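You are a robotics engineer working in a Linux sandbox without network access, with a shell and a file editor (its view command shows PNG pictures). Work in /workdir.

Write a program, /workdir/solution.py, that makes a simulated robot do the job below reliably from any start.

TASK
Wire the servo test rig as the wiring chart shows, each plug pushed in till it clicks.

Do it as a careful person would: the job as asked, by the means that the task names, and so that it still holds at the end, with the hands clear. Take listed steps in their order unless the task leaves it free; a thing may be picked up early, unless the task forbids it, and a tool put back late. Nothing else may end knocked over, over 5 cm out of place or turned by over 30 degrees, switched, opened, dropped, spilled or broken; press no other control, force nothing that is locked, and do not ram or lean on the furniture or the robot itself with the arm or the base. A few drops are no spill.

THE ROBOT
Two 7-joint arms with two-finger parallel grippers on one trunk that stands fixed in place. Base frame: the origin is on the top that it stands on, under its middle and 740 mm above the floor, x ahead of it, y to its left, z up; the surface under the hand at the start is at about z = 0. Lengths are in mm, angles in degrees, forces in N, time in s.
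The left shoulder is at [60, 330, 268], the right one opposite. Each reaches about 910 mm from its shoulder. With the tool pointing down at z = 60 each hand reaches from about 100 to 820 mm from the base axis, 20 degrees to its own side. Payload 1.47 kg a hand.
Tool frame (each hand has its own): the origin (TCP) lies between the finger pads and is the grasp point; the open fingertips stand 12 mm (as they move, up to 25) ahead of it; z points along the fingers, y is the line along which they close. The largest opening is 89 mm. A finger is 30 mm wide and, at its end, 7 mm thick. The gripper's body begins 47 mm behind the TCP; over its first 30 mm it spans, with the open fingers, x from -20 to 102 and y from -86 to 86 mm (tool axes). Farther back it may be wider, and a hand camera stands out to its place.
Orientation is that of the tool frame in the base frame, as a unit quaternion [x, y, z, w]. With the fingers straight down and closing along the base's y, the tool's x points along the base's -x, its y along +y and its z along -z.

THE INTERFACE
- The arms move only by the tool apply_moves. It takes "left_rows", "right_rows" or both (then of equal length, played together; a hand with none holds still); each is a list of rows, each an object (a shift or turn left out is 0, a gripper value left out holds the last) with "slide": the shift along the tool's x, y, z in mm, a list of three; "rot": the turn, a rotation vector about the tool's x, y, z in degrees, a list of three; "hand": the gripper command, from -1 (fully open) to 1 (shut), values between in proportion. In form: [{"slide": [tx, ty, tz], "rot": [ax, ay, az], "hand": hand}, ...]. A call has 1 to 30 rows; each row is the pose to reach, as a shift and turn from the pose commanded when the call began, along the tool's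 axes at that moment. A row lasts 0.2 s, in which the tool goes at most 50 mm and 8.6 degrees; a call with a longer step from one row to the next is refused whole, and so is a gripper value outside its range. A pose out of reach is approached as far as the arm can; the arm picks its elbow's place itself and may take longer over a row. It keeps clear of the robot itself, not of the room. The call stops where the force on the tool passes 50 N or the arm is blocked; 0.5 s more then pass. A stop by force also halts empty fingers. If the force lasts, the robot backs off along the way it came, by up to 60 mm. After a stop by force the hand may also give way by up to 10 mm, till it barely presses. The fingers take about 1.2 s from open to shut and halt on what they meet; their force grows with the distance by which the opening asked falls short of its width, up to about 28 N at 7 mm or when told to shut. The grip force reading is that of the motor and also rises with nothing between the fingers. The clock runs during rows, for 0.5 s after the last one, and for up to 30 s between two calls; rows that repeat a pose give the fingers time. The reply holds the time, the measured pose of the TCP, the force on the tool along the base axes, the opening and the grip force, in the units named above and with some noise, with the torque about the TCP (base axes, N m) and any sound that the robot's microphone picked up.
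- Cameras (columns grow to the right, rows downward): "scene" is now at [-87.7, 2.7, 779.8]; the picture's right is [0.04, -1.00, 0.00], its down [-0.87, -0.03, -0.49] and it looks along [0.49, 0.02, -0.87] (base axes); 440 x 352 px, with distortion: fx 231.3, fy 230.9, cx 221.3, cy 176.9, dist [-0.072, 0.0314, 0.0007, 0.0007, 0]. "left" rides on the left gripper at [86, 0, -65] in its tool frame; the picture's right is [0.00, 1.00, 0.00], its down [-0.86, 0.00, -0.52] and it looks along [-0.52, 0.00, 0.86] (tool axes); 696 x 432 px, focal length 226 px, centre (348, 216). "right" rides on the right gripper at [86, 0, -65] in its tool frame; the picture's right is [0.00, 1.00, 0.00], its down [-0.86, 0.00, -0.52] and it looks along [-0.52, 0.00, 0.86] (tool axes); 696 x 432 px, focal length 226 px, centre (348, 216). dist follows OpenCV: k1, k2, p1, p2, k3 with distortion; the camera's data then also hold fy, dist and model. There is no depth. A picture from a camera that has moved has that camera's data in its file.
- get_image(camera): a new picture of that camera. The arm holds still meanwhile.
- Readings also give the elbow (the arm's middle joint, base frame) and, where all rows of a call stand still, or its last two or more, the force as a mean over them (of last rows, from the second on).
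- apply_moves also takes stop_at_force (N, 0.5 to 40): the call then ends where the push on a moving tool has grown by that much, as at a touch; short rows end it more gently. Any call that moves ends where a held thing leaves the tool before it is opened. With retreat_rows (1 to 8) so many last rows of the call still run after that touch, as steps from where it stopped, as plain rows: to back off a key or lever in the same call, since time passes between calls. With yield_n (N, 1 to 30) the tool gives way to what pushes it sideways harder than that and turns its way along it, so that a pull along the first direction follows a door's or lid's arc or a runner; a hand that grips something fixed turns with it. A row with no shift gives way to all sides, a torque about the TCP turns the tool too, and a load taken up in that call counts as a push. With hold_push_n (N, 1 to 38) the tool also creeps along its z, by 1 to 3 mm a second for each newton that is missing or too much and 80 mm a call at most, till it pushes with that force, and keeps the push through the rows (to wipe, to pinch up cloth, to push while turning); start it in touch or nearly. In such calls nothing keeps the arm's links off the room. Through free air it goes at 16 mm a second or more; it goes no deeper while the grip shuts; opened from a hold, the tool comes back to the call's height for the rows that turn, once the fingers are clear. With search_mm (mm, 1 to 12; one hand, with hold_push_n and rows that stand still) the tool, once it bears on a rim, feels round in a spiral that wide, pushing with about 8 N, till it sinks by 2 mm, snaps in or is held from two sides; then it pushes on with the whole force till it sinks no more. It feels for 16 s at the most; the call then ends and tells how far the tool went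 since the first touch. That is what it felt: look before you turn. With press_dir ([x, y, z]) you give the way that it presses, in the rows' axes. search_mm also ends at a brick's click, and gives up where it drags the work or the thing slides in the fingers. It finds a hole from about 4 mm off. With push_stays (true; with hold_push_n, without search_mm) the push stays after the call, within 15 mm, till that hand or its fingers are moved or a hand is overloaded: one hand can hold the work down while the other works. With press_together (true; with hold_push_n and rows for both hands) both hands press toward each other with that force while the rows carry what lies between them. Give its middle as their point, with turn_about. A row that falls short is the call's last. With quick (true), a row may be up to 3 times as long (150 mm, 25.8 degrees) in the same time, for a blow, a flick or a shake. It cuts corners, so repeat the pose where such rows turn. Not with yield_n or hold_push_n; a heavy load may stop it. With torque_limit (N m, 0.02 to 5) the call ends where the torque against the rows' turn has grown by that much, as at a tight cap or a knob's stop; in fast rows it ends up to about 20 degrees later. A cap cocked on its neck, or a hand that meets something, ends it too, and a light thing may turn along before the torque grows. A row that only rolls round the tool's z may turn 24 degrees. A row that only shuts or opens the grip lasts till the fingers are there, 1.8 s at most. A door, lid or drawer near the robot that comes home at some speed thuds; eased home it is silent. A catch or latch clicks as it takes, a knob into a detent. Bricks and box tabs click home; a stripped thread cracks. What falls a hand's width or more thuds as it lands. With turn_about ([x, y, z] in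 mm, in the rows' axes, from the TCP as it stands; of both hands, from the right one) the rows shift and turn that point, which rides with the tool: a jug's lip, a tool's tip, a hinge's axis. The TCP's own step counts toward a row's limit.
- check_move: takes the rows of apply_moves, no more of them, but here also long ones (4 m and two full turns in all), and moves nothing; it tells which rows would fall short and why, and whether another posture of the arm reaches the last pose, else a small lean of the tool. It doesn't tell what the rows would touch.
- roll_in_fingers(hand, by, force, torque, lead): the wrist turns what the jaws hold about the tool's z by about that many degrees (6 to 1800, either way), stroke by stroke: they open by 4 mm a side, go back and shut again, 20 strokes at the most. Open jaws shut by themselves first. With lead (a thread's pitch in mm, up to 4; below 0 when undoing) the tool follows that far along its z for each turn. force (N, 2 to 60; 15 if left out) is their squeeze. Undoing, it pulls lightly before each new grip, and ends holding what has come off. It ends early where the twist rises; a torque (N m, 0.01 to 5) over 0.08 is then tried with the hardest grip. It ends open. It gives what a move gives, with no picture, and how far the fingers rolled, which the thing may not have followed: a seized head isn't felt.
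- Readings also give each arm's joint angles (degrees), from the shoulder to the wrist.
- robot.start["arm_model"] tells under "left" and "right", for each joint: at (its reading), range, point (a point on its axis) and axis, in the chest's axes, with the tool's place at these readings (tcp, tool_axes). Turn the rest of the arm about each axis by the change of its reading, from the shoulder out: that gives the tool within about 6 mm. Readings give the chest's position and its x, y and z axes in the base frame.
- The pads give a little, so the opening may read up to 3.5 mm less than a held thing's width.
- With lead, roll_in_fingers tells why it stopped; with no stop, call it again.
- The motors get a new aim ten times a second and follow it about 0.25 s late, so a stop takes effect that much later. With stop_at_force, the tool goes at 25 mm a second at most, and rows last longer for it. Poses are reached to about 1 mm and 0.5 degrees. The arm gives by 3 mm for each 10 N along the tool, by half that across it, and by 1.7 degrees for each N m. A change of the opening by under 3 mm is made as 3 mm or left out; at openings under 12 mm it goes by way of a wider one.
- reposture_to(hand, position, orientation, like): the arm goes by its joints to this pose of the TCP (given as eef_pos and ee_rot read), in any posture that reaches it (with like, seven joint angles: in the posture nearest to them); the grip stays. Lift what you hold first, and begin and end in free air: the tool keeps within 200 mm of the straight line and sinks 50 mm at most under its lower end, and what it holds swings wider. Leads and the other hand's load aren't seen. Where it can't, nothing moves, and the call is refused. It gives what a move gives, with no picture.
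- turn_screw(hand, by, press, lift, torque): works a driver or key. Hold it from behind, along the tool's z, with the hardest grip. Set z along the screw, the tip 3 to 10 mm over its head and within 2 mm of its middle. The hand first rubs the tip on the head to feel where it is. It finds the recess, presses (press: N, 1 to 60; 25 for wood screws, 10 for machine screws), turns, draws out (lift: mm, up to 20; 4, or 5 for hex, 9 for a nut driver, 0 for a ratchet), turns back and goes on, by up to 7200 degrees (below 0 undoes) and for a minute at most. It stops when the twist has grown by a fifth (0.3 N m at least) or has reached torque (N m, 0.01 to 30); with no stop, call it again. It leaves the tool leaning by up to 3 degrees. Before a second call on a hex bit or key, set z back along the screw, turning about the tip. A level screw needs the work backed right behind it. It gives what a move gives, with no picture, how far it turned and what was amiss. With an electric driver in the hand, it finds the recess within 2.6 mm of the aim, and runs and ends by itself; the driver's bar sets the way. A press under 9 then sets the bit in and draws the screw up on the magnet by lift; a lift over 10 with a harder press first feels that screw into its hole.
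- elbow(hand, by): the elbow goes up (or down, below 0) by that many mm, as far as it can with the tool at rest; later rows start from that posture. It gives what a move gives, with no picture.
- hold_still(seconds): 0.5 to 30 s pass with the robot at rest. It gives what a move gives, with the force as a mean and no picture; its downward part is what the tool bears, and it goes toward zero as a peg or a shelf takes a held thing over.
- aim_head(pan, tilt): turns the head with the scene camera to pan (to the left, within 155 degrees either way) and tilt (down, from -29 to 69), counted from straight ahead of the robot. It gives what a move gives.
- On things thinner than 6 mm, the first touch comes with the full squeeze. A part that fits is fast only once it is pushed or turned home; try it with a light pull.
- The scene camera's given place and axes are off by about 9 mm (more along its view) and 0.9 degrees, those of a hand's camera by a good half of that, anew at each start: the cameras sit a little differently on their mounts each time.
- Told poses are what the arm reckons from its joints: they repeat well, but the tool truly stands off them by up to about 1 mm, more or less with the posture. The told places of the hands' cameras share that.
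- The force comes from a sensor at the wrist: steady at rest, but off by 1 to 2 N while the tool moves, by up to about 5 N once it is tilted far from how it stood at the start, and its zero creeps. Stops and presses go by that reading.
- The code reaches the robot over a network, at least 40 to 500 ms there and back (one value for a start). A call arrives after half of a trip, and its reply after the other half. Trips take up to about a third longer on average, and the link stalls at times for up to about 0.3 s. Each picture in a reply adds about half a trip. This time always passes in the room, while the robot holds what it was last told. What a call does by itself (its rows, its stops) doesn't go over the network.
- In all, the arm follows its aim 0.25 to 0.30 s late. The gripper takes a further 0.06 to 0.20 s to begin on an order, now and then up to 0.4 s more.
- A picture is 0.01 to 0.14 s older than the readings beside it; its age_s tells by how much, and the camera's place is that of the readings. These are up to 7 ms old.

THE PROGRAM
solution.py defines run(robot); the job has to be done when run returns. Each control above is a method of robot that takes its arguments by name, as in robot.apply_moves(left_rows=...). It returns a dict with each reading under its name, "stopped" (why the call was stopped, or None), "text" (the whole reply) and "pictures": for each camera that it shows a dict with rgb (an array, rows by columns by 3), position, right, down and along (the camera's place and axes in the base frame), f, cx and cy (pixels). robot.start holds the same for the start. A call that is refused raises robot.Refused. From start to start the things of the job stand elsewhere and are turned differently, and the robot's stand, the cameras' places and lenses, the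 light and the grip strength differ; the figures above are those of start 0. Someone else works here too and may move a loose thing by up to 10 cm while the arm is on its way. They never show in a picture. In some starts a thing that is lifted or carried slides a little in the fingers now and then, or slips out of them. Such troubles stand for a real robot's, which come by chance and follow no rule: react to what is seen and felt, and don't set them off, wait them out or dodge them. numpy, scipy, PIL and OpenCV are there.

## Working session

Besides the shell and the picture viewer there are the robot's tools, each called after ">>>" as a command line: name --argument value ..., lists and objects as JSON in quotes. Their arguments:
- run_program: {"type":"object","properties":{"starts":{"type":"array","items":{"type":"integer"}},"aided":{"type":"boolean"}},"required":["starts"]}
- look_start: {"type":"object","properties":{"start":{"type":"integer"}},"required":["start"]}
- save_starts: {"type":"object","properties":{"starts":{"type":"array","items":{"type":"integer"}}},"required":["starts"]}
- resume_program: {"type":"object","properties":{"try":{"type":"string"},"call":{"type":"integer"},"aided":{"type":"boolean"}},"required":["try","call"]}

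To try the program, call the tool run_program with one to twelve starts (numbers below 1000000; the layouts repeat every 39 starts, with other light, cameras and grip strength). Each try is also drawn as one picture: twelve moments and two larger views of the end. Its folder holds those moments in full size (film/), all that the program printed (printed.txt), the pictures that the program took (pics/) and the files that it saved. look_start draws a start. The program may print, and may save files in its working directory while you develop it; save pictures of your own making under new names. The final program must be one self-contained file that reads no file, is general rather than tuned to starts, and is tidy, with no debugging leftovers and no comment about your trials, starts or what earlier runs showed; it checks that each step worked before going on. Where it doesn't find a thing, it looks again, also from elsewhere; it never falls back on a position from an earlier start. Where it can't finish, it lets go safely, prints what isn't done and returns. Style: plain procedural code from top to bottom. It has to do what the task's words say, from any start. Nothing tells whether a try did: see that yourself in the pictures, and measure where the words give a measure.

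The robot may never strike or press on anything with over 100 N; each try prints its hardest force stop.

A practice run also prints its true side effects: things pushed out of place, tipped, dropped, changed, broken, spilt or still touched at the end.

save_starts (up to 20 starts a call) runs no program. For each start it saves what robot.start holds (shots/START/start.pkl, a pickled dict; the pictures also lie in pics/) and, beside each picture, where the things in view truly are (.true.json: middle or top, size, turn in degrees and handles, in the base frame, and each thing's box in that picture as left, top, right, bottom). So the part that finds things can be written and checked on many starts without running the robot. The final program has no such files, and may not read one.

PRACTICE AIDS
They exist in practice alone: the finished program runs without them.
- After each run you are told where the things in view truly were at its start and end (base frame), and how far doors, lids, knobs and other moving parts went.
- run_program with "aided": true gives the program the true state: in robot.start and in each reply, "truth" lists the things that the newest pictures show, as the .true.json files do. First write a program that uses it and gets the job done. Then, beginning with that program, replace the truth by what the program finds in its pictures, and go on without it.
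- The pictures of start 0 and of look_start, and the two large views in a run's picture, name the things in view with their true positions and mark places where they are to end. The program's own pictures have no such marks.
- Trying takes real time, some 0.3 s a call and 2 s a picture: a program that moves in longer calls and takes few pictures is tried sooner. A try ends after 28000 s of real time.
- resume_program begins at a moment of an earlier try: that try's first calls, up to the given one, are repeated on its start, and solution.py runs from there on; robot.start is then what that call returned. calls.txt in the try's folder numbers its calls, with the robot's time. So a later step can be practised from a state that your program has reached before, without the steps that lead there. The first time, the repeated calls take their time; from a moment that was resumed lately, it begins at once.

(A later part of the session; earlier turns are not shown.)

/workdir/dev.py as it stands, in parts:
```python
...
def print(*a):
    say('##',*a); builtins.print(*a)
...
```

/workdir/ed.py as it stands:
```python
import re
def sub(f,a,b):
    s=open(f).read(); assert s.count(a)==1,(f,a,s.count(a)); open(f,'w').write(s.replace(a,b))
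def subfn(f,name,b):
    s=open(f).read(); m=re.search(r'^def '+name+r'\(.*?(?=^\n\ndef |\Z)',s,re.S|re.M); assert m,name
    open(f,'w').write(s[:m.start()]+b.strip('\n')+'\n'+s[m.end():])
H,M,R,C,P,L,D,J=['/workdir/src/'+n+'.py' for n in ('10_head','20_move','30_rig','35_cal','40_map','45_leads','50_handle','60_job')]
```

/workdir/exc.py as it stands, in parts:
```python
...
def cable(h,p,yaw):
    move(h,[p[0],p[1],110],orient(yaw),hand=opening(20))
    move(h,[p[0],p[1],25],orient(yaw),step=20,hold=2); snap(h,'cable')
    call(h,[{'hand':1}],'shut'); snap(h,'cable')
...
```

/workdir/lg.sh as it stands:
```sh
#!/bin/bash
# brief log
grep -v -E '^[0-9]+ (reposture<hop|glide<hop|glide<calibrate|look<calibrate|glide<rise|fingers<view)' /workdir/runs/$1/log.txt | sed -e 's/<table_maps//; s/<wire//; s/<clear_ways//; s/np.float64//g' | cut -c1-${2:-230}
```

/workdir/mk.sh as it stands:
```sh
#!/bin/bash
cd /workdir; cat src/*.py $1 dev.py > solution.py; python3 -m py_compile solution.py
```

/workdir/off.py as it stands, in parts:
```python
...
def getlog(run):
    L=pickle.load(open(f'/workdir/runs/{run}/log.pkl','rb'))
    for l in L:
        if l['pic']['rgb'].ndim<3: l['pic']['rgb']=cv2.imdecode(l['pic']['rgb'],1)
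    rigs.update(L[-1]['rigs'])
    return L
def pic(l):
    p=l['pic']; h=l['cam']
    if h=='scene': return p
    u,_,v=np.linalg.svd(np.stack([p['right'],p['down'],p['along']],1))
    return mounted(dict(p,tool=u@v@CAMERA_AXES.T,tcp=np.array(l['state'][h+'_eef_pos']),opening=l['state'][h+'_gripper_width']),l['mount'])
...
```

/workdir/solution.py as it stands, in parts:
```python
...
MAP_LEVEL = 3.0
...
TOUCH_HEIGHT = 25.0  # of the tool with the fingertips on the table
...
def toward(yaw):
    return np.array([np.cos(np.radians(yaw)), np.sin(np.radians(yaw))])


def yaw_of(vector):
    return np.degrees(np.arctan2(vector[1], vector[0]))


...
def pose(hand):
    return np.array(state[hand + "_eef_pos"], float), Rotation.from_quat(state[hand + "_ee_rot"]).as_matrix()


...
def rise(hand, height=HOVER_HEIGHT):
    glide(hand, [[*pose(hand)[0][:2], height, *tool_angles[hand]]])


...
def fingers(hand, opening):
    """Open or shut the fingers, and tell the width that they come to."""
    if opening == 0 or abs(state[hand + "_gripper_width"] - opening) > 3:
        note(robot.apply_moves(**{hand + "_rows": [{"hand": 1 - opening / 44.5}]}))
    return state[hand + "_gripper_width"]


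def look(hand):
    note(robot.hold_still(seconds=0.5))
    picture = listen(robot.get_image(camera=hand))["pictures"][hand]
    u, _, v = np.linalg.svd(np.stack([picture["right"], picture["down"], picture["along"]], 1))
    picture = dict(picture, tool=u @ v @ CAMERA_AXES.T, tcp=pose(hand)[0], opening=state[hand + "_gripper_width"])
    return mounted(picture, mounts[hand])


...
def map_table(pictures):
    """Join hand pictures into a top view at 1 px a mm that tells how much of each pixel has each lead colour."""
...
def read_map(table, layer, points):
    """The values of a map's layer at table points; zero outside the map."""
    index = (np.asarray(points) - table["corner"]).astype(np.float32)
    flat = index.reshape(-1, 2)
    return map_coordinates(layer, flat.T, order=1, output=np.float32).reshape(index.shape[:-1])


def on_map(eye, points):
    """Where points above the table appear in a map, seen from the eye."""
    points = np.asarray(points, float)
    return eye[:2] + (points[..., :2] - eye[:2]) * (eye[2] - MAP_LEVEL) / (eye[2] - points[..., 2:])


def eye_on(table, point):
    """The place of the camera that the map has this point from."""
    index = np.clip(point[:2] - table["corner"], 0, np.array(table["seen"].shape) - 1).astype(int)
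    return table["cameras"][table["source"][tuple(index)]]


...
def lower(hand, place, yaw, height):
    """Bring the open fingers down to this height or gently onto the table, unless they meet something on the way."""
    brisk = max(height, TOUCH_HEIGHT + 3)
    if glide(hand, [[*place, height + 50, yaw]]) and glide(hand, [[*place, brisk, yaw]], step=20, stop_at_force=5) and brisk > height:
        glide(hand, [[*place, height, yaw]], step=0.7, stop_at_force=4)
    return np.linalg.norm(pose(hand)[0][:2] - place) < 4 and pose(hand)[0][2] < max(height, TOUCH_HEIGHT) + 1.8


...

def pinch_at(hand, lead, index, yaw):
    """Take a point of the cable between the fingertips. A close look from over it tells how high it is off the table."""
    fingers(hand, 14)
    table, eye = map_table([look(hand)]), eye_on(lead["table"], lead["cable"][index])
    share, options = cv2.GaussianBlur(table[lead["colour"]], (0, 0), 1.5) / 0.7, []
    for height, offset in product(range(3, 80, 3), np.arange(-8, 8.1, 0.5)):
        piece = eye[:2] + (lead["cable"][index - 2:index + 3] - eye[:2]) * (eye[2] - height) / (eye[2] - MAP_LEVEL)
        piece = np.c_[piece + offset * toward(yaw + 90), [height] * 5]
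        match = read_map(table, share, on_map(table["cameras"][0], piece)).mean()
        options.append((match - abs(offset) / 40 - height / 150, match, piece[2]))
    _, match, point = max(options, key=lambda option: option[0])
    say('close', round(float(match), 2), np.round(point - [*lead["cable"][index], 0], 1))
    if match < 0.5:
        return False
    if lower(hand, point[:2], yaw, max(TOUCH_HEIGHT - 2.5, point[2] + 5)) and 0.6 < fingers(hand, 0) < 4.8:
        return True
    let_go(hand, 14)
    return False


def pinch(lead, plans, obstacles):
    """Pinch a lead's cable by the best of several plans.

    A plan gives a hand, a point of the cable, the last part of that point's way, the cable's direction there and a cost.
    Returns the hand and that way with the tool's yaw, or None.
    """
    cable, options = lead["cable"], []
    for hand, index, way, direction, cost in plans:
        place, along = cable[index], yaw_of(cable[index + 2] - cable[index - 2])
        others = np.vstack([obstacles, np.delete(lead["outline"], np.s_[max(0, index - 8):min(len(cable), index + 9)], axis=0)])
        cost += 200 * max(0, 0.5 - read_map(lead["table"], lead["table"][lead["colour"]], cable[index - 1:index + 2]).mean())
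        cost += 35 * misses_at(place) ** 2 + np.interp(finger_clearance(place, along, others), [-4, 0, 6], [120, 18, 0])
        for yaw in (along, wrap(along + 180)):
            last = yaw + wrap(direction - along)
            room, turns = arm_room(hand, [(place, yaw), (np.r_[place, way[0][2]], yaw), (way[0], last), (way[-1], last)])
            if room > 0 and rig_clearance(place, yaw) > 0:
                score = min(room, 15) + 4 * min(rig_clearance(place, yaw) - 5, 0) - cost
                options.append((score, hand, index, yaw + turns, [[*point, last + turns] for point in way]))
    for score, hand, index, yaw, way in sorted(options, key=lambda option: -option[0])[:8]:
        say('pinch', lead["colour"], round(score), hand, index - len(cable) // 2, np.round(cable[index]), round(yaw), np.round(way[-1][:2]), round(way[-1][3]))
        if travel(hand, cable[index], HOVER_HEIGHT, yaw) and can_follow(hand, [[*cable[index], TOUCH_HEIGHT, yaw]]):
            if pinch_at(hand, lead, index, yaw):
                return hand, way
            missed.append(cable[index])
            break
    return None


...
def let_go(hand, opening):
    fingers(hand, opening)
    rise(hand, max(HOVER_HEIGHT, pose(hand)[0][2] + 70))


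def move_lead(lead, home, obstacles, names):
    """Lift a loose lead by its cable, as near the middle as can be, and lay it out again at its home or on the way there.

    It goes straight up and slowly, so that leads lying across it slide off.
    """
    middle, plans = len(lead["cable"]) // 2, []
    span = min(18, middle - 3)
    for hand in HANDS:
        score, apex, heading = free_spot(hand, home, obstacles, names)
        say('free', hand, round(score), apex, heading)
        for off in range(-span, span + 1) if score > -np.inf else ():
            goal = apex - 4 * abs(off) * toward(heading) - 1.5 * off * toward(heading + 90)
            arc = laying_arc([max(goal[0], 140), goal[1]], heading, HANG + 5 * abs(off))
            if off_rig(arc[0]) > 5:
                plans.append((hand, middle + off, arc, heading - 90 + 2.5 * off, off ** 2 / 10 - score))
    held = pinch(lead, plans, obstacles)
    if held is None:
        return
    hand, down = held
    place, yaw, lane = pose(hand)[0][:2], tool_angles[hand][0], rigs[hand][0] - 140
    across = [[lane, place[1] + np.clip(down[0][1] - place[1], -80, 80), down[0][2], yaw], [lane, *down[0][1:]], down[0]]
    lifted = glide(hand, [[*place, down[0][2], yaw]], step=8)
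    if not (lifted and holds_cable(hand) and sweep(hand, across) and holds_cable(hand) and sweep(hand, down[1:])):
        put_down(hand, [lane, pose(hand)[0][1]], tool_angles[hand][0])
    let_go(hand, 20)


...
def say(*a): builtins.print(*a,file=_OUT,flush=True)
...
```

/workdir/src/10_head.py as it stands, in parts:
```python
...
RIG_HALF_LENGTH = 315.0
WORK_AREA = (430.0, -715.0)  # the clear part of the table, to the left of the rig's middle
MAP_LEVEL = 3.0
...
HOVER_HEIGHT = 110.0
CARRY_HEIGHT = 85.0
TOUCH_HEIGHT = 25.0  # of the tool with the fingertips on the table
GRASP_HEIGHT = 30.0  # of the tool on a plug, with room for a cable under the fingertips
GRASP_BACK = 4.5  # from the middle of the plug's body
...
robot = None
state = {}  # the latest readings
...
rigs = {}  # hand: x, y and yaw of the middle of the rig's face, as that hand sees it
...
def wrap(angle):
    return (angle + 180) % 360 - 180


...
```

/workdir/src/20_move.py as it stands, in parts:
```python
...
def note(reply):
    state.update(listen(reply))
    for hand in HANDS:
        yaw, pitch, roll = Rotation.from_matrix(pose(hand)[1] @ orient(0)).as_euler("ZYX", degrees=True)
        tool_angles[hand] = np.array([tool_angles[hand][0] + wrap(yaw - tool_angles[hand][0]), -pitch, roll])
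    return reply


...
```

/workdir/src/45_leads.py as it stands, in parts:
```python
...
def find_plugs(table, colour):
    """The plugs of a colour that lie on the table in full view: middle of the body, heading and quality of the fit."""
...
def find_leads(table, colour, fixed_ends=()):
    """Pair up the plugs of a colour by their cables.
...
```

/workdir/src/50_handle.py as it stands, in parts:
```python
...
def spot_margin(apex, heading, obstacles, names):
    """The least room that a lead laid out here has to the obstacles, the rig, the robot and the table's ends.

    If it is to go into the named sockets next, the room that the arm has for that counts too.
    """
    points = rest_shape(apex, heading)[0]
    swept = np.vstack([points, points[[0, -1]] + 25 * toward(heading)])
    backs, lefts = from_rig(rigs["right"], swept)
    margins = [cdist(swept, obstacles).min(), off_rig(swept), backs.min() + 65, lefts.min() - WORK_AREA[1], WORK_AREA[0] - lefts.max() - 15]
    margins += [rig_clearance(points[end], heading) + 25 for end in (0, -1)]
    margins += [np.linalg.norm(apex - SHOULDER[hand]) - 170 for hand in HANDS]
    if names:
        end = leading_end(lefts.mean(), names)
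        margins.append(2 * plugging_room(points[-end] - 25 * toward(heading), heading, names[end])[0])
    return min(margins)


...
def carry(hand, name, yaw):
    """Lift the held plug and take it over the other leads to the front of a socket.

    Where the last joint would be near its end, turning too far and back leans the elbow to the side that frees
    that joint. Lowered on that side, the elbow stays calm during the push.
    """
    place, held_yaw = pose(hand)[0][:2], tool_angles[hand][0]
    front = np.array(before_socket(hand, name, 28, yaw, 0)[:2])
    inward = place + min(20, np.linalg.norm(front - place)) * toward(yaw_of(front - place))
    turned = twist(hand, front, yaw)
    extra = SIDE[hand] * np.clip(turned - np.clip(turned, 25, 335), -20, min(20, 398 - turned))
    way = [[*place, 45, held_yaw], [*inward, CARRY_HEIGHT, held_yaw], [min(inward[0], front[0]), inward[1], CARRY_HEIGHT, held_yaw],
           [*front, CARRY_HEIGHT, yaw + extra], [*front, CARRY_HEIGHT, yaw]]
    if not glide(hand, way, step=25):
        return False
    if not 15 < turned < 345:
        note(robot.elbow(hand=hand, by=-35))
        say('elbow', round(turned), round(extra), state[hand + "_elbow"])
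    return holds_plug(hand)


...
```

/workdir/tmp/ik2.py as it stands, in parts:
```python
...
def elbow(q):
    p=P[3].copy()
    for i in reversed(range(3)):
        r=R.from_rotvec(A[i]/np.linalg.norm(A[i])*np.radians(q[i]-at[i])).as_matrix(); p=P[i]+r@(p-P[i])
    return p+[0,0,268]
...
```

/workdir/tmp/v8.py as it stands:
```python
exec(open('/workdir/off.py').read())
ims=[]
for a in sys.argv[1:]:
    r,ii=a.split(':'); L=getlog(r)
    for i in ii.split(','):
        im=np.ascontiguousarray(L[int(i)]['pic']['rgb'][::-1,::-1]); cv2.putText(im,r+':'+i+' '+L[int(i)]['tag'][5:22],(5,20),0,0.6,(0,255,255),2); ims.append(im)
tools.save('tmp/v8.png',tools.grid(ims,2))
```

```bash
cd /workdir && echo "0 3 3 0 3" > tmp/todo.txt; ./lg.sh 041_start1125 150 | grep -E "^(9[5-9]|10[0-2]) "
```

```text
95 can_follow<pinch<move_lead<lay_out check every row is in reach
96 fingers<pinch_at<pinch<move_lead r 211.5 -150.1 110.0 yaw -46 F 0.0 0.2 0.2 w 13.7 0.1 j 50 0 -83 t 149.0  
98 look<pinch_at<pinch<move_lead PIC 26 right
99 follow<glide<lower<pinch_at r 212.1 -148.7 72.7 yaw -46 F 0.2 0.0 0.1 w 13.7 0.0 j 50 0 -83 t 152.3  
100 follow<glide<lower<pinch_at r 212.5 -148.9 27.9 yaw -46 F 0.2 0.2 0.3 w 13.7 0.0 j 51 -1 -84 t 155.1  
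101 follow<glide<lower<pinch_at r 212.3 -149.0 25.4 yaw -46 F 0.3 0.2 0.4 w 13.7 0.2 j 50 -1 -84 t 157.0  ['stopped in row 6 (right hand): the force o
102 fingers<pinch_at<pinch<move_lead r 212.3 -149.1 25.2 yaw -46 F 0.0 0.2 0.2 w 3.7 27.7 j 50 -1 -84 t 158.4  
```

>>> resume_program --try "041_start1122" --call 183

```text
start 1122: the program ran to its end; ended at 328 s after 6 calls; force stops 0; side effects: rig lead1 is still touched; picture: runs/047_start1122/film.png
truly, at the start (base frame, mm): power lead middle [284.0, 37.0, 3.0]; power plug middle [391.0, 32.0, 7.0], turned -111.0 degrees; power plug middle [360.0, -35.0, 7.0], turned -113.0 degrees; bus lead middle [238.0, 162.0, 3.0]; bus plug middle [352.0, 178.0, 7.0], turned -95.0 degrees; bus plug middle [322.0, 134.0, 7.0], turned -81.0 degrees; camera lead middle [266.0, -303.0, 3.0]; camera plug middle [360.0, -253.0, 7.0], turned -84.0 degrees; camera plug middle [369.0, -332.0, 7.0], turned -84.0 degrees; power lead middle [281.0, 255.0, 3.0]; power plug middle [374.0, 309.0, 7.0], turned -82.0 degrees; power plug middle [385.0, 230.0, 7.0], turned -82.0 degrees; bus lead middle [291.0, -100.0, 3.0]; bus plug middle [399.0, -84.0, 7.0], turned -103.0 degrees; bus plug middle [381.0, -161.0, 7.0], turned -103.0 degrees; wiring chart middle [627.0, -4.0, 133.0], turned -91.0 degrees
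truly, at the end (base frame, mm): power lead middle [284.0, 37.0, 3.0]; power plug middle [391.0, 32.0, 7.0], turned -111.0 degrees; power plug middle [360.0, -35.0, 7.0], turned -113.0 degrees; bus lead middle [176.0, 137.0, 182.0]; bus plug middle [172.0, 141.0, 42.0], turned -23.0 degrees; bus plug middle [214.0, 118.0, 135.0], turned -25.0 degrees; camera lead middle [266.0, -303.0, 3.0]; camera plug middle [360.0, -253.0, 7.0], turned -84.0 degrees; camera plug middle [369.0, -332.0, 7.0], turned -84.0 degrees; power lead middle [281.0, 255.0, 3.0]; power plug middle [374.0, 309.0, 7.0], turned -82.0 degrees; power plug middle [385.0, 230.0, 7.0], turned -82.0 degrees; bus lead middle [300.0, -619.0, 3.0]; bus plug middle [401.0, -580.0, 7.0], turned -95.0 degrees; bus plug middle [399.0, -669.0, 7.0], turned -92.0 degrees
RES 0.0 [190.5 130.8  26.5] 26.5 [-2.042e+02 -0.000e+00  1.000e-01] [0.5, 0.1, 0.9] [-0.01, 0.06, -0.01] [3.1, 2.7, 2.3, 0.8]
```

>>> resume_program --try "041_start1122" --call 183

```text
start 1122: the program ran to its end; ended at 330 s after 7 calls; force stops 0; side effects: none; picture: runs/048_start1122/film.png
truly, at the start (base frame, mm): power lead middle [284.0, 37.0, 3.0]; power plug middle [391.0, 32.0, 7.0], turned -111.0 degrees; power plug middle [360.0, -35.0, 7.0], turned -113.0 degrees; bus lead middle [238.0, 162.0, 3.0]; bus plug middle [352.0, 178.0, 7.0], turned -95.0 degrees; bus plug middle [322.0, 134.0, 7.0], turned -81.0 degrees; camera lead middle [266.0, -303.0, 3.0]; camera plug middle [360.0, -253.0, 7.0], turned -84.0 degrees; camera plug middle [369.0, -332.0, 7.0], turned -84.0 degrees; power lead middle [281.0, 255.0, 3.0]; power plug middle [374.0, 309.0, 7.0], turned -82.0 degrees; power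 plug middle [385.0, 230.0, 7.0], turned -82.0 degrees; bus lead middle [291.0, -100.0, 3.0]; bus plug middle [399.0, -84.0, 7.0], turned -103.0 degrees; bus plug middle [381.0, -161.0, 7.0], turned -103.0 degrees; wiring chart middle [627.0, -4.0, 133.0], turned -91.0 degrees
truly, at the end (base frame, mm): power lead middle [284.0, 37.0, 3.0]; power plug middle [391.0, 32.0, 7.0], turned -111.0 degrees; power plug middle [360.0, -35.0, 7.0], turned -113.0 degrees; bus lead middle [60.0, 199.0, 8.0]; bus plug middle [167.0, 138.0, 8.0], turned 75.0 degrees; bus plug middle [117.0, 173.0, 7.0], turned 30.0 degrees; camera lead middle [266.0, -303.0, 3.0]; camera plug middle [360.0, -253.0, 7.0], turned -84.0 degrees; camera plug middle [369.0, -332.0, 7.0], turned -84.0 degrees; power lead middle [281.0, 255.0, 3.0]; power plug middle [374.0, 309.0, 7.0], turned -82.0 degrees; power plug middle [385.0, 230.0, 7.0], turned -82.0 degrees; bus lead middle [300.0, -619.0, 3.0]; bus plug middle [401.0, -580.0, 7.0], turned -95.0 degrees; bus plug middle [399.0, -669.0, 7.0], turned -92.0 degrees
RES 3.0 [190.5 130.8  26.5] 26.3 [-2.042e+02  1.000e-01 -1.000e-01] [0.1, -0.5, 4.8] [0.02, 0.12, -0.01] [3.6, 3.1, 2.1, 0.0]
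```

```bash
cd /workdir && python3 tmp/v8.py 041_start1122:32,39 && python3 - <<'E'
import glob,re,numpy as np
out=[]
for f in sorted(glob.glob('/workdir/runs/03[4789]*/log.txt')+glob.glob('/workdir/runs/04[01]*/log.txt')):
    for l in open(f):
        m=re.match(r'(\d+) (\S+) ([lr]) (\S+) (\S+) (\S+) yaw (\S+).* j (\S+) (\S+) (\S+) t',l)
        if m and m[2].startswith('follow<glide<lower<pinch_at') and 'changed by' in l: out.append((float(m[6]),f.split('/')[-2],m[3],round(float(m[4])),round(float(m[5])),int(m[7]),int(m[10])))
out.sort(); print(np.histogram([o[0] for o in out],np.arange(23,28,.25)))
for o in out[:5]+out[-22:]: print(*o)
E
```

```text
(array([ 0,  0,  0,  0,  0,  1,  1,  4, 57, 46, 23,  5,  2,  0,  1,  1,  0,
        1,  1]), array([23.  , 23.25, 23.5 , 23.75, 24.  , 24.25, 24.5 , 24.75, 25.  ,
       25.25, 25.5 , 25.75, 26.  , 26.25, 26.5 , 26.75, 27.  , 27.25,
       27.5 , 27.75]))
24.4 039_start1105 r 187 142 101 154
24.7 041_start1123 r 160 127 95 168
24.8 034_start1053 l 214 -15 136 24
24.8 037_start1097 r 227 164 -104 -3
24.8 041_start1123 r 235 -137 -93 -39
25.9 034_start1082 r 132 36 -88 -12
25.9 037_start1131 l 247 280 138 16
25.9 041_start1122 r 235 -88 -107 -18
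26.1 038_start1103 r 188 55 -76 -30
26.1 040_start1120 r 206 139 -103 -4
26.6 041_start1122 r 191 130 155 98
26.8 041_start1122 r 180 141 122 135
27.4 034_start1053 l 334 152 -113 99
27.7 038_start1170 l 269 268 155 -8
28.5 034_start1053 l 332 53 93 -41
28.9 034_start1053 l 368 5 86 -46
28.9 037_start1096 r 229 125 -89 -20
28.9 037_start1096 r 234 104 -58 -48
29.0 037_start1096 r 233 105 -65 -41
29.1 037_start1096 r 234 144 -110 2
29.2 037_start1096 r 233 143 -110 1
29.4 037_start1096 r 230 124 -92 -17
29.5 037_start1096 r 248 91 -29 -84
30.1 037_start1131 l 312 250 165 2
30.2 037_start1131 l 310 257 172 8
32.2 038_start1170 l 310 255 172 10
39.8 037_start1131 l 373 230 -7 -168
```

View /workdir/tmp/v8.png

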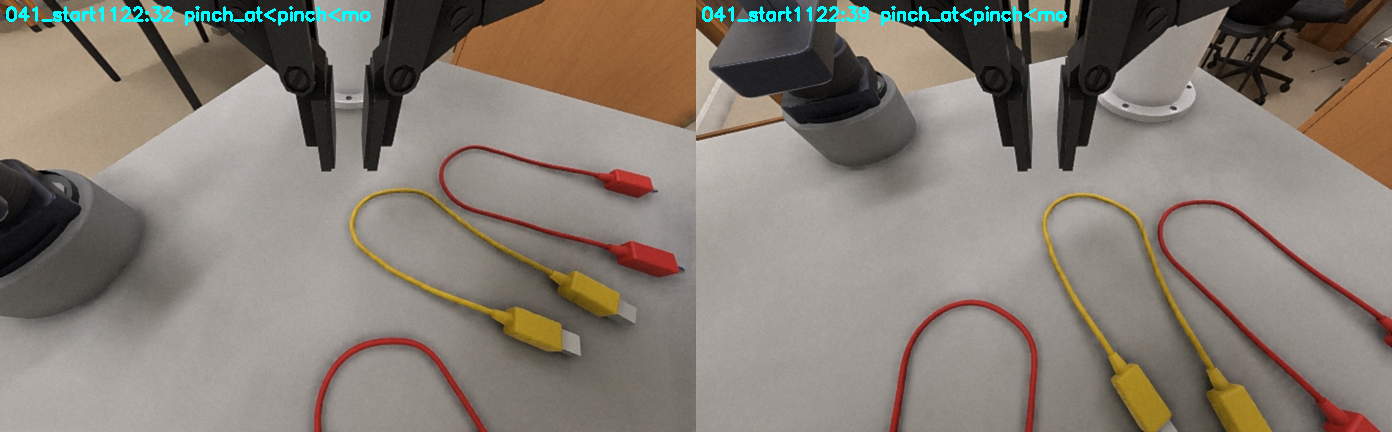

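```bash
cd /workdir && cat > tmp/e9.py <<'E'
exec(open('ed.py').read())
sub(D,'pose(hand)[0][2] < max(height, TOUCH_HEIGHT) + 1.8','pose(hand)[0][2] < max(height + 1.8, TOUCH_HEIGHT + 1.4)')
subfn(D,'pinch_at','''def pinch_at(hand, lead, index, yaw):
    """Take a point of the cable between the fingertips. A close look from over it tells how high it is off the table.

    The fingertips rest lightly on the table as they shut, else the cable sits at their very edge and creeps out.
    """
    fingers(hand, 14)
    table, eye = map_table([look(hand)]), eye_on(lead["table"], lead["cable"][index])
    share, options = cv2.GaussianBlur(table[lead["colour"]], (0, 0), 1.5) / 0.7, []
    for height, offset in product(range(3, 80, 3), np.arange(-8, 8.1, 0.5)):
        piece = eye[:2] + (lead["cable"][index - 3:index + 4] - eye[:2]) * (eye[2] - height) / (eye[2] - MAP_LEVEL)
        piece = np.c_[piece + offset * toward(yaw + 90), [height] * 7]
        match = read_map(table, share, on_map(table["cameras"][0], piece)).mean()
        options.append((match - abs(offset) / 40 - height / 150, match, piece.mean(0)))
    _, match, point = max(options, key=lambda option: option[0])
    say('close', round(float(match), 2), np.round(point - [*lead["cable"][index], 0], 1))
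    if match < 0.5:
        return False
    if lower(hand, point[:2], yaw, max(TOUCH_HEIGHT - 2.5, point[2] + 5)):
        rise(hand, pose(hand)[0][2] - 3)
        if 0.6 < fingers(hand, 0) < 4.8:
            return True
    let_go(hand, 14)
    return False
''')
sub(D,'span = min(18, middle - 3)','span = min(18, middle - 4)')
sub(D,'''        place, along = cable[index], yaw_of(cable[index + 2] - cable[index - 2])''','''        place, along = cable[index], yaw_of(cable[index + 3] - cable[index - 3])''')
E
python3 tmp/e9.py && sed -i 's/\brise(/to_height(/g' src/*.py && ./mk.sh && grep -n "to_height" solution.py; cat ev.py | head -50
```

```text
244:def to_height(hand, height=HOVER_HEIGHT):
278:        to_height(hand, TRAVEL_HEIGHT)
823:        to_height(hand, pose(hand)[0][2] - 3)
864:    to_height(hand, max(HOVER_HEIGHT, pose(hand)[0][2] + 70))
908:        to_height(hand, CARRY_HEIGHT)
987:        to_height(hand, max(CARRY_HEIGHT, pose(hand)[0][2]))
1001:    to_height(hand, CARRY_HEIGHT)
import sys,re,glob
# compact story of a run: decisions, pushes and anything unusual
for run in sys.argv[1:]:
  for d in sorted(glob.glob('/workdir/runs/'+run)):
    print('==',d.split('/')[-1]); out=[]; pic=None
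    for l in open(d+'/log.txt'):
        l=l.strip().replace('np.float64','').replace('np.float32','').replace('array','')
        m=re.match(r'(\d+) (\S+) PIC (\d+)',l)
        if m:
            pic=m[3]
            if 'survey' in m[2] and (not out or not out[-1].startswith('S')): out.append('S'+pic)
            continue
        if l.startswith('pinch'): out.append('\n  '+re.sub(r' +',' ',l[:90].replace('.',''))+' @'+pic); continue
        if l.startswith('survey'):
            c=[int(x) for x in re.findall(r'\d+',l)]; out.append('(%d,%d)'%(len(c),max(c+[0]))); continue
        if l.startswith('gaps'):
            g=[x.split(':')[1].strip(' }()') for x in l.split(',')]
            if any(x=='None' or abs(float(x))>2.5 for x in g): out.append('gaps'+','.join(g)+'@'+pic)
            continue
        if l.startswith('plug_in'):
            w=re.match(r'plug_in (.*?) (\[.*?\]) (\S+) .* (left|right) clear (\S+)',l); out.append('\n  %s %s h%s %s c%d @%s'%(w[1],w[2].replace('.',''),w[3],w[4][0],float(w[5]),pic)); continue
        if l.startswith('tail'):
            if int(l.split()[1])>33: out.append('tail'+l.split()[1])
            continue
        if l.startswith('spot'):
            if float(l.split()[1])<25: out.append('spot%d'%float(l.split()[1]))
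            continue
        if l.startswith('free'): continue
        if l.startswith('close'):
            v=[float(x) for x in re.findall(r'-?\d+\.\d*',l)]
            if v[0]<0.8 or v[3]>6 or abs(v[1])+abs(v[2])>3: out.append(re.sub(' +',' ',l))
            continue
        if l.startswith('##'): out.append('\n  '+l[:100]); continue
        if not l[:1].isdigit(): out.append('\n  '+l[:150]); continue
        n,where=l.split()[:2]
        if 'its limit' in l: out.append('LIMIT#'+n)
        if 'heard' in l and 'snap' not in l: out.append('HEARD#'+n+re.search(r'heard:[^\']*',l)[0])
        if where.startswith('press<'):
            g=re.search(r"\['(\[.*?\])",l); out.append('ok' if 'snap' in l else 'push#%s%s'%(n,(g[1] if g else '').replace(' ','')))
        elif where.startswith('fingers<') and re.search(r' w (\S+) (2\d|3\d)\.',l):
            w=float(re.search(r' w (\S+)',l)[1])
            if not (16<w<18 or 2.5<w<4.5): out.append('WIDTH#%s:%s'%(n,w))
        elif 'REFUSED' in l: out.append('REFUSED#%s(%s)'%(n,where[:30]))
        elif 'check' in l.split()[2]:
            if 'every row' not in l: out.append('SHORT#'+n)
        elif 'lower<pinch_at' in where and float(l.split()[5])<26.8: pass
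        elif l.endswith(']') and "['" in l and not where.startswith('fingers<let_go'):
            out.append('\n   !#%s %s %s F%s %s'%(n,where[:32],' '.join(l.split()[2:8]),re.search(r' F (\S+ \S+ \S+)',l)[1],l[l.index("['"):][:150]))
        elif 'ELBOW' in l and float(l.split('ELBOW')[1].strip(' []').split(',')[2].split(']')[0])<250: out.append('ELBOW#'+n)
    print(' '.join(out))
```

```bash
cd /workdir && cat off.py | head -40; cat > tmp/land.py <<'E'
exec(open('/workdir/off.py').read())
import glob,re
from multiprocessing import Pool
def one(d):
    r=d.split('/')[-1]; L=getlog(r); lines=open(d+'/log.txt').read().split('\n'); free={}; out=[]
    for i,l in enumerate(lines):
        m=re.match(r'free (\w+) (\S+) \[ ?(\S+) +(\S+) *\] (\S+)',l)
        if m: free[m[1]]=(np.array([float(m[3]),float(m[4])]),float(m[5]))
        if l.startswith('pinch '): cur=l.split()
        if re.match(r'\d+ fingers<let_go<move_lead',l) and float(l.split()[5])<32:
            s=[int(x.split()[3]) for x in lines[i:] if 'PIC' in x and 'survey' in x][:6]
            if len(s)<6: continue
            rigs.update(L[s[0]]['rigs'])
            t=map_table([pic(L[k]) for k in s]); apex,h=free[cur[3]]
            P=find_plugs(t,cur[1]); want=apex+165*toward(h)
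            c=[q for q in find_leads(t,cur[1]) if np.linalg.norm(q['cable'][len(q['cable'])//2]-apex)<90]
            if not c: out.append((r,cur[1],int(cur[4]),None)); continue
            q=min(c,key=lambda q:np.linalg.norm(q['cable'][len(q['cable'])//2]-apex)); a=q['cable'][len(q['cable'])//2]; pm=(q['plugs'][0]['place']+q['plugs'][1]['place'])/2
            out.append((r,cur[1],int(cur[4]),np.round([(a-apex)@toward(h),(a-apex)@toward(h+90),(pm-apex)@toward(h),(pm-apex)@toward(h+90),wrap(yaw_of(pm-a)-h),np.linalg.norm(q['plugs'][0]['place']-q['plugs'][1]['place'])]).astype(int)))
    return out
ds=sorted(glob.glob('/workdir/runs/039*')+glob.glob('/workdir/runs/04[01]*'))
ds=[d for d in ds if '1107' not in d]
with Pool(6) as p: R=sum(p.map(one,ds),[])
for x in sorted(R,key=lambda x:x[2]): print(*x)
E
nproc; time python3 tmp/land.py
```

```text
import sys,time,glob,pickle; sys.path.insert(0,'/workdir')
import tools
for f in sorted(glob.glob('/workdir/src/*.py')): exec(compile(open(f).read(),f,'exec'))
np.set_printoptions(suppress=True,linewidth=200,precision=1)
say=lambda *a:None
class _R: start=tools.load(0)
robot=_R
def getlog(run):
    L=pickle.load(open(f'/workdir/runs/{run}/log.pkl','rb'))
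    for l in L:
        if l['pic']['rgb'].ndim<3: l['pic']['rgb']=cv2.imdecode(l['pic']['rgb'],1)
    rigs.update(L[-1]['rigs'])
    return L
def pic(l):
    p=l['pic']; h=l['cam']
    if h=='scene': return p
    u,_,v=np.linalg.svd(np.stack([p['right'],p['down'],p['along']],1))
    return mounted(dict(p,tool=u@v@CAMERA_AXES.T,tcp=np.array(l['state'][h+'_eef_pos']),opening=l['state'][h+'_gripper_width']),l['mount'])
def show(a): return np.ascontiguousarray(a[::-1,::-1])
def rgbmap(t): return np.clip(t['image']*150*np.where(t['seen'],1,0.5)[...,None],0,255).astype(np.uint8)
def shmap(t): return np.clip(np.stack([t['red']+t['yellow'],t['yellow']+0.5*t['black'],t['black']],2)*255,0,255).astype(np.uint8)
def draw(t,leads=(),singles=(),extra=()):
    im=rgbmap(t); c=t['corner']
    P=lambda p:tuple(np.round((np.asarray(p)[:2]-c)[::-1]).astype(int).tolist())
    for l in leads:
        cv2.polylines(im,[np.array([P(p) for p in l['cable']])],False,(0,255,255),1)
    for p,col in [(p,(0,255,0)) for l in leads for p in l['plugs']]+[(p,(255,0,255)) for p in singles]:
        if 'place' in p: cv2.line(im,P(p['place']),P(p['place']+25*toward(p['heading'])),col,1); cv2.circle(im,P(p['place']),2,col,-1)
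    for p in extra: cv2.circle(im,P(p),5,(0,0,255),1)
    return show(im)
KN={'red':'p','yellow':'b','black':'c'}
def err(p,T):
    t=min([t for t in T if 'plug' in t['name'] and t['name'][0]==KN[p['colour']]],key=lambda t:np.linalg.norm(np.array(t['centre'][:2])-p['place']))
    h=t['yaw']+90; d=p['place']-t['centre'][:2]
    return np.array([d@toward(h),d@toward(h+90),wrap(p['heading']-h)])
2
039_start1209 yellow -16 [-59 -47  62  48  38  96]
041_start1122 black -14 [-46 -39  73  60  40 101]
040_start1146 yellow -11 [-53 -35  91  28  24  93]
041_start1129 yellow -7 [-34 -23 113  33  21  99]
039_start1106 yellow -2 [-11  -9 144  11   7  93]
040_start1117 yellow -1 [ -8  -4 148  10   5  82]
039_start1104 yellow 0 [ -4   0 152   0   0  95]
039_start1105 yellow 0 [ -3   1 153   1   0  88]
039_start1108 yellow 0 [ -2   4 155  -2  -2  95]
039_start1109 yellow 0 [ -3  -3 153   4   3  81]
039_start1109 yellow 0 [ -2  -1 152   8   3  89]
039_start1110 yellow 0 [ -3   1 154   8   3  89]
039_start1110 yellow 0 [ -4   1 153   0   0  89]
039_start1209 yellow 0 [ -3  -6 153   7   5  89]
039_start1209 yellow 0 [ -4  -4 148  -5  -1  90]
040_start1112 yellow 0 [ -4  -2 151   5   3  98]
040_start1112 yellow 0 [ -4  -3 151   1   1 105]
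040_start1113 yellow 0 [ -4  -3 152   3   2  98]
040_start1113 yellow 0 [ -3   5 154   4   0  96]
040_start1116 yellow 0 [ -4  -2 152   2   2  96]
040_start1117 yellow 0 [ -4   1 153   2   0  96]
040_start1118 yellow 0 [ -4   0 153   1   0  87]
040_start1118 yellow 0 [ -4   4 152   5   0 101]
040_start1119 yellow 0 [ -3  -1 154   2   1  82]
040_start1119 yellow 0 [ -4   2 153   5   1  90]
040_start1120 yellow 0 [ -2   0 154   7   3  82]
040_start1146 black 0 [ -3   1 150   5   2  77]
041_start1122 yellow 0 [ -4  -7 153   0   3  89]
041_start1123 yellow 0 [ -3   2 152  -6  -3  98]
041_start1125 yellow 0 [ -3   0 153   6   2  99]
041_start1125 yellow 0 [ -2  13 155   2  -4  69]
041_start1126 yellow 0 [ -3  -1 154   2   1  82]
041_start1126 yellow 0 [ -5  -1 151   2   1  98]
041_start1127 yellow 0 [ -3   1 151  -8  -3 105]
041_start1127 yellow 0 [ -4   3 152   3   0 100]
041_start1151 yellow 0 [ -3  -3 153   4   3  88]
041_start1151 yellow 0 [ -4   1 154   2   0  75]
041_start1159 yellow 0 None
041_start1159 yellow 0 [ -3  -1 153   2   1  97]
039_start1104 yellow 1 [ -7   2 149   2   0  90]
040_start1116 yellow 1 [ -8   2 148   1   0  90]
040_start1146 yellow 2 [-11  11 143  -6  -6 108]
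041_start1123 yellow 2 [-11   8 142 -11  -7 101]
039_start1108 yellow 3 [-18   8 135 -17 -10 113]
039_start1106 yellow 5 [-25  14 126 -21 -13 101]
040_start1120 yellow 6 None
041_start1125 yellow 6 None
041_start1159 yellow 6 [-28  22 124 -21 -16 104]
039_start1109 yellow 10 [-41  29  94 -48 -30  99]
039_start1109 red 11 [-30  47  81 -51 -41 162]
041_start1129 yellow 14 [-52  40  49 -83 -51  42]
real	2m28.245s
user	4m36.968s
sys	0m7.635s
```

```bash
cd /workdir && cat > tmp/e10.py <<'E'
exec(open('ed.py').read())
sub(H,'WORK_AREA = (430.0, -715.0)','WORK_AREA = (430.0, -730.0)')
sub(D,'lefts.min() - WORK_AREA[1], WORK_AREA[0]','lefts.min() - WORK_AREA[1] - 15, WORK_AREA[0]')
sub(D,'''    if not 15 < turned < 345:
        note(robot.elbow(hand=hand, by=-35))
''','''    if not 15 < turned < 345 and state[hand + "_elbow"][2] > LEANING_ELBOW + 10:
        note(robot.elbow(hand=hand, by=LEANING_ELBOW - state[hand + "_elbow"][2]))
''')
sub(H,'CARRY_HEIGHT = 85.0\n','CARRY_HEIGHT = 85.0\nLEANING_ELBOW = 525.0  # the height of the elbow for a push straight ahead of the shoulder\n')
E
python3 tmp/e10.py && ./mk.sh && sed -i "s/        if l.startswith('free'): continue/        if l.startswith(('free','elbow')): continue/" ev.py && python3 -c "
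for l in (38,9,32,0,30,20,15,33): print(l+39*55,end=', ')"
```

```text
2183, 2154, 2177, 2145, 2175, 2165, 2160, 2178, 
```

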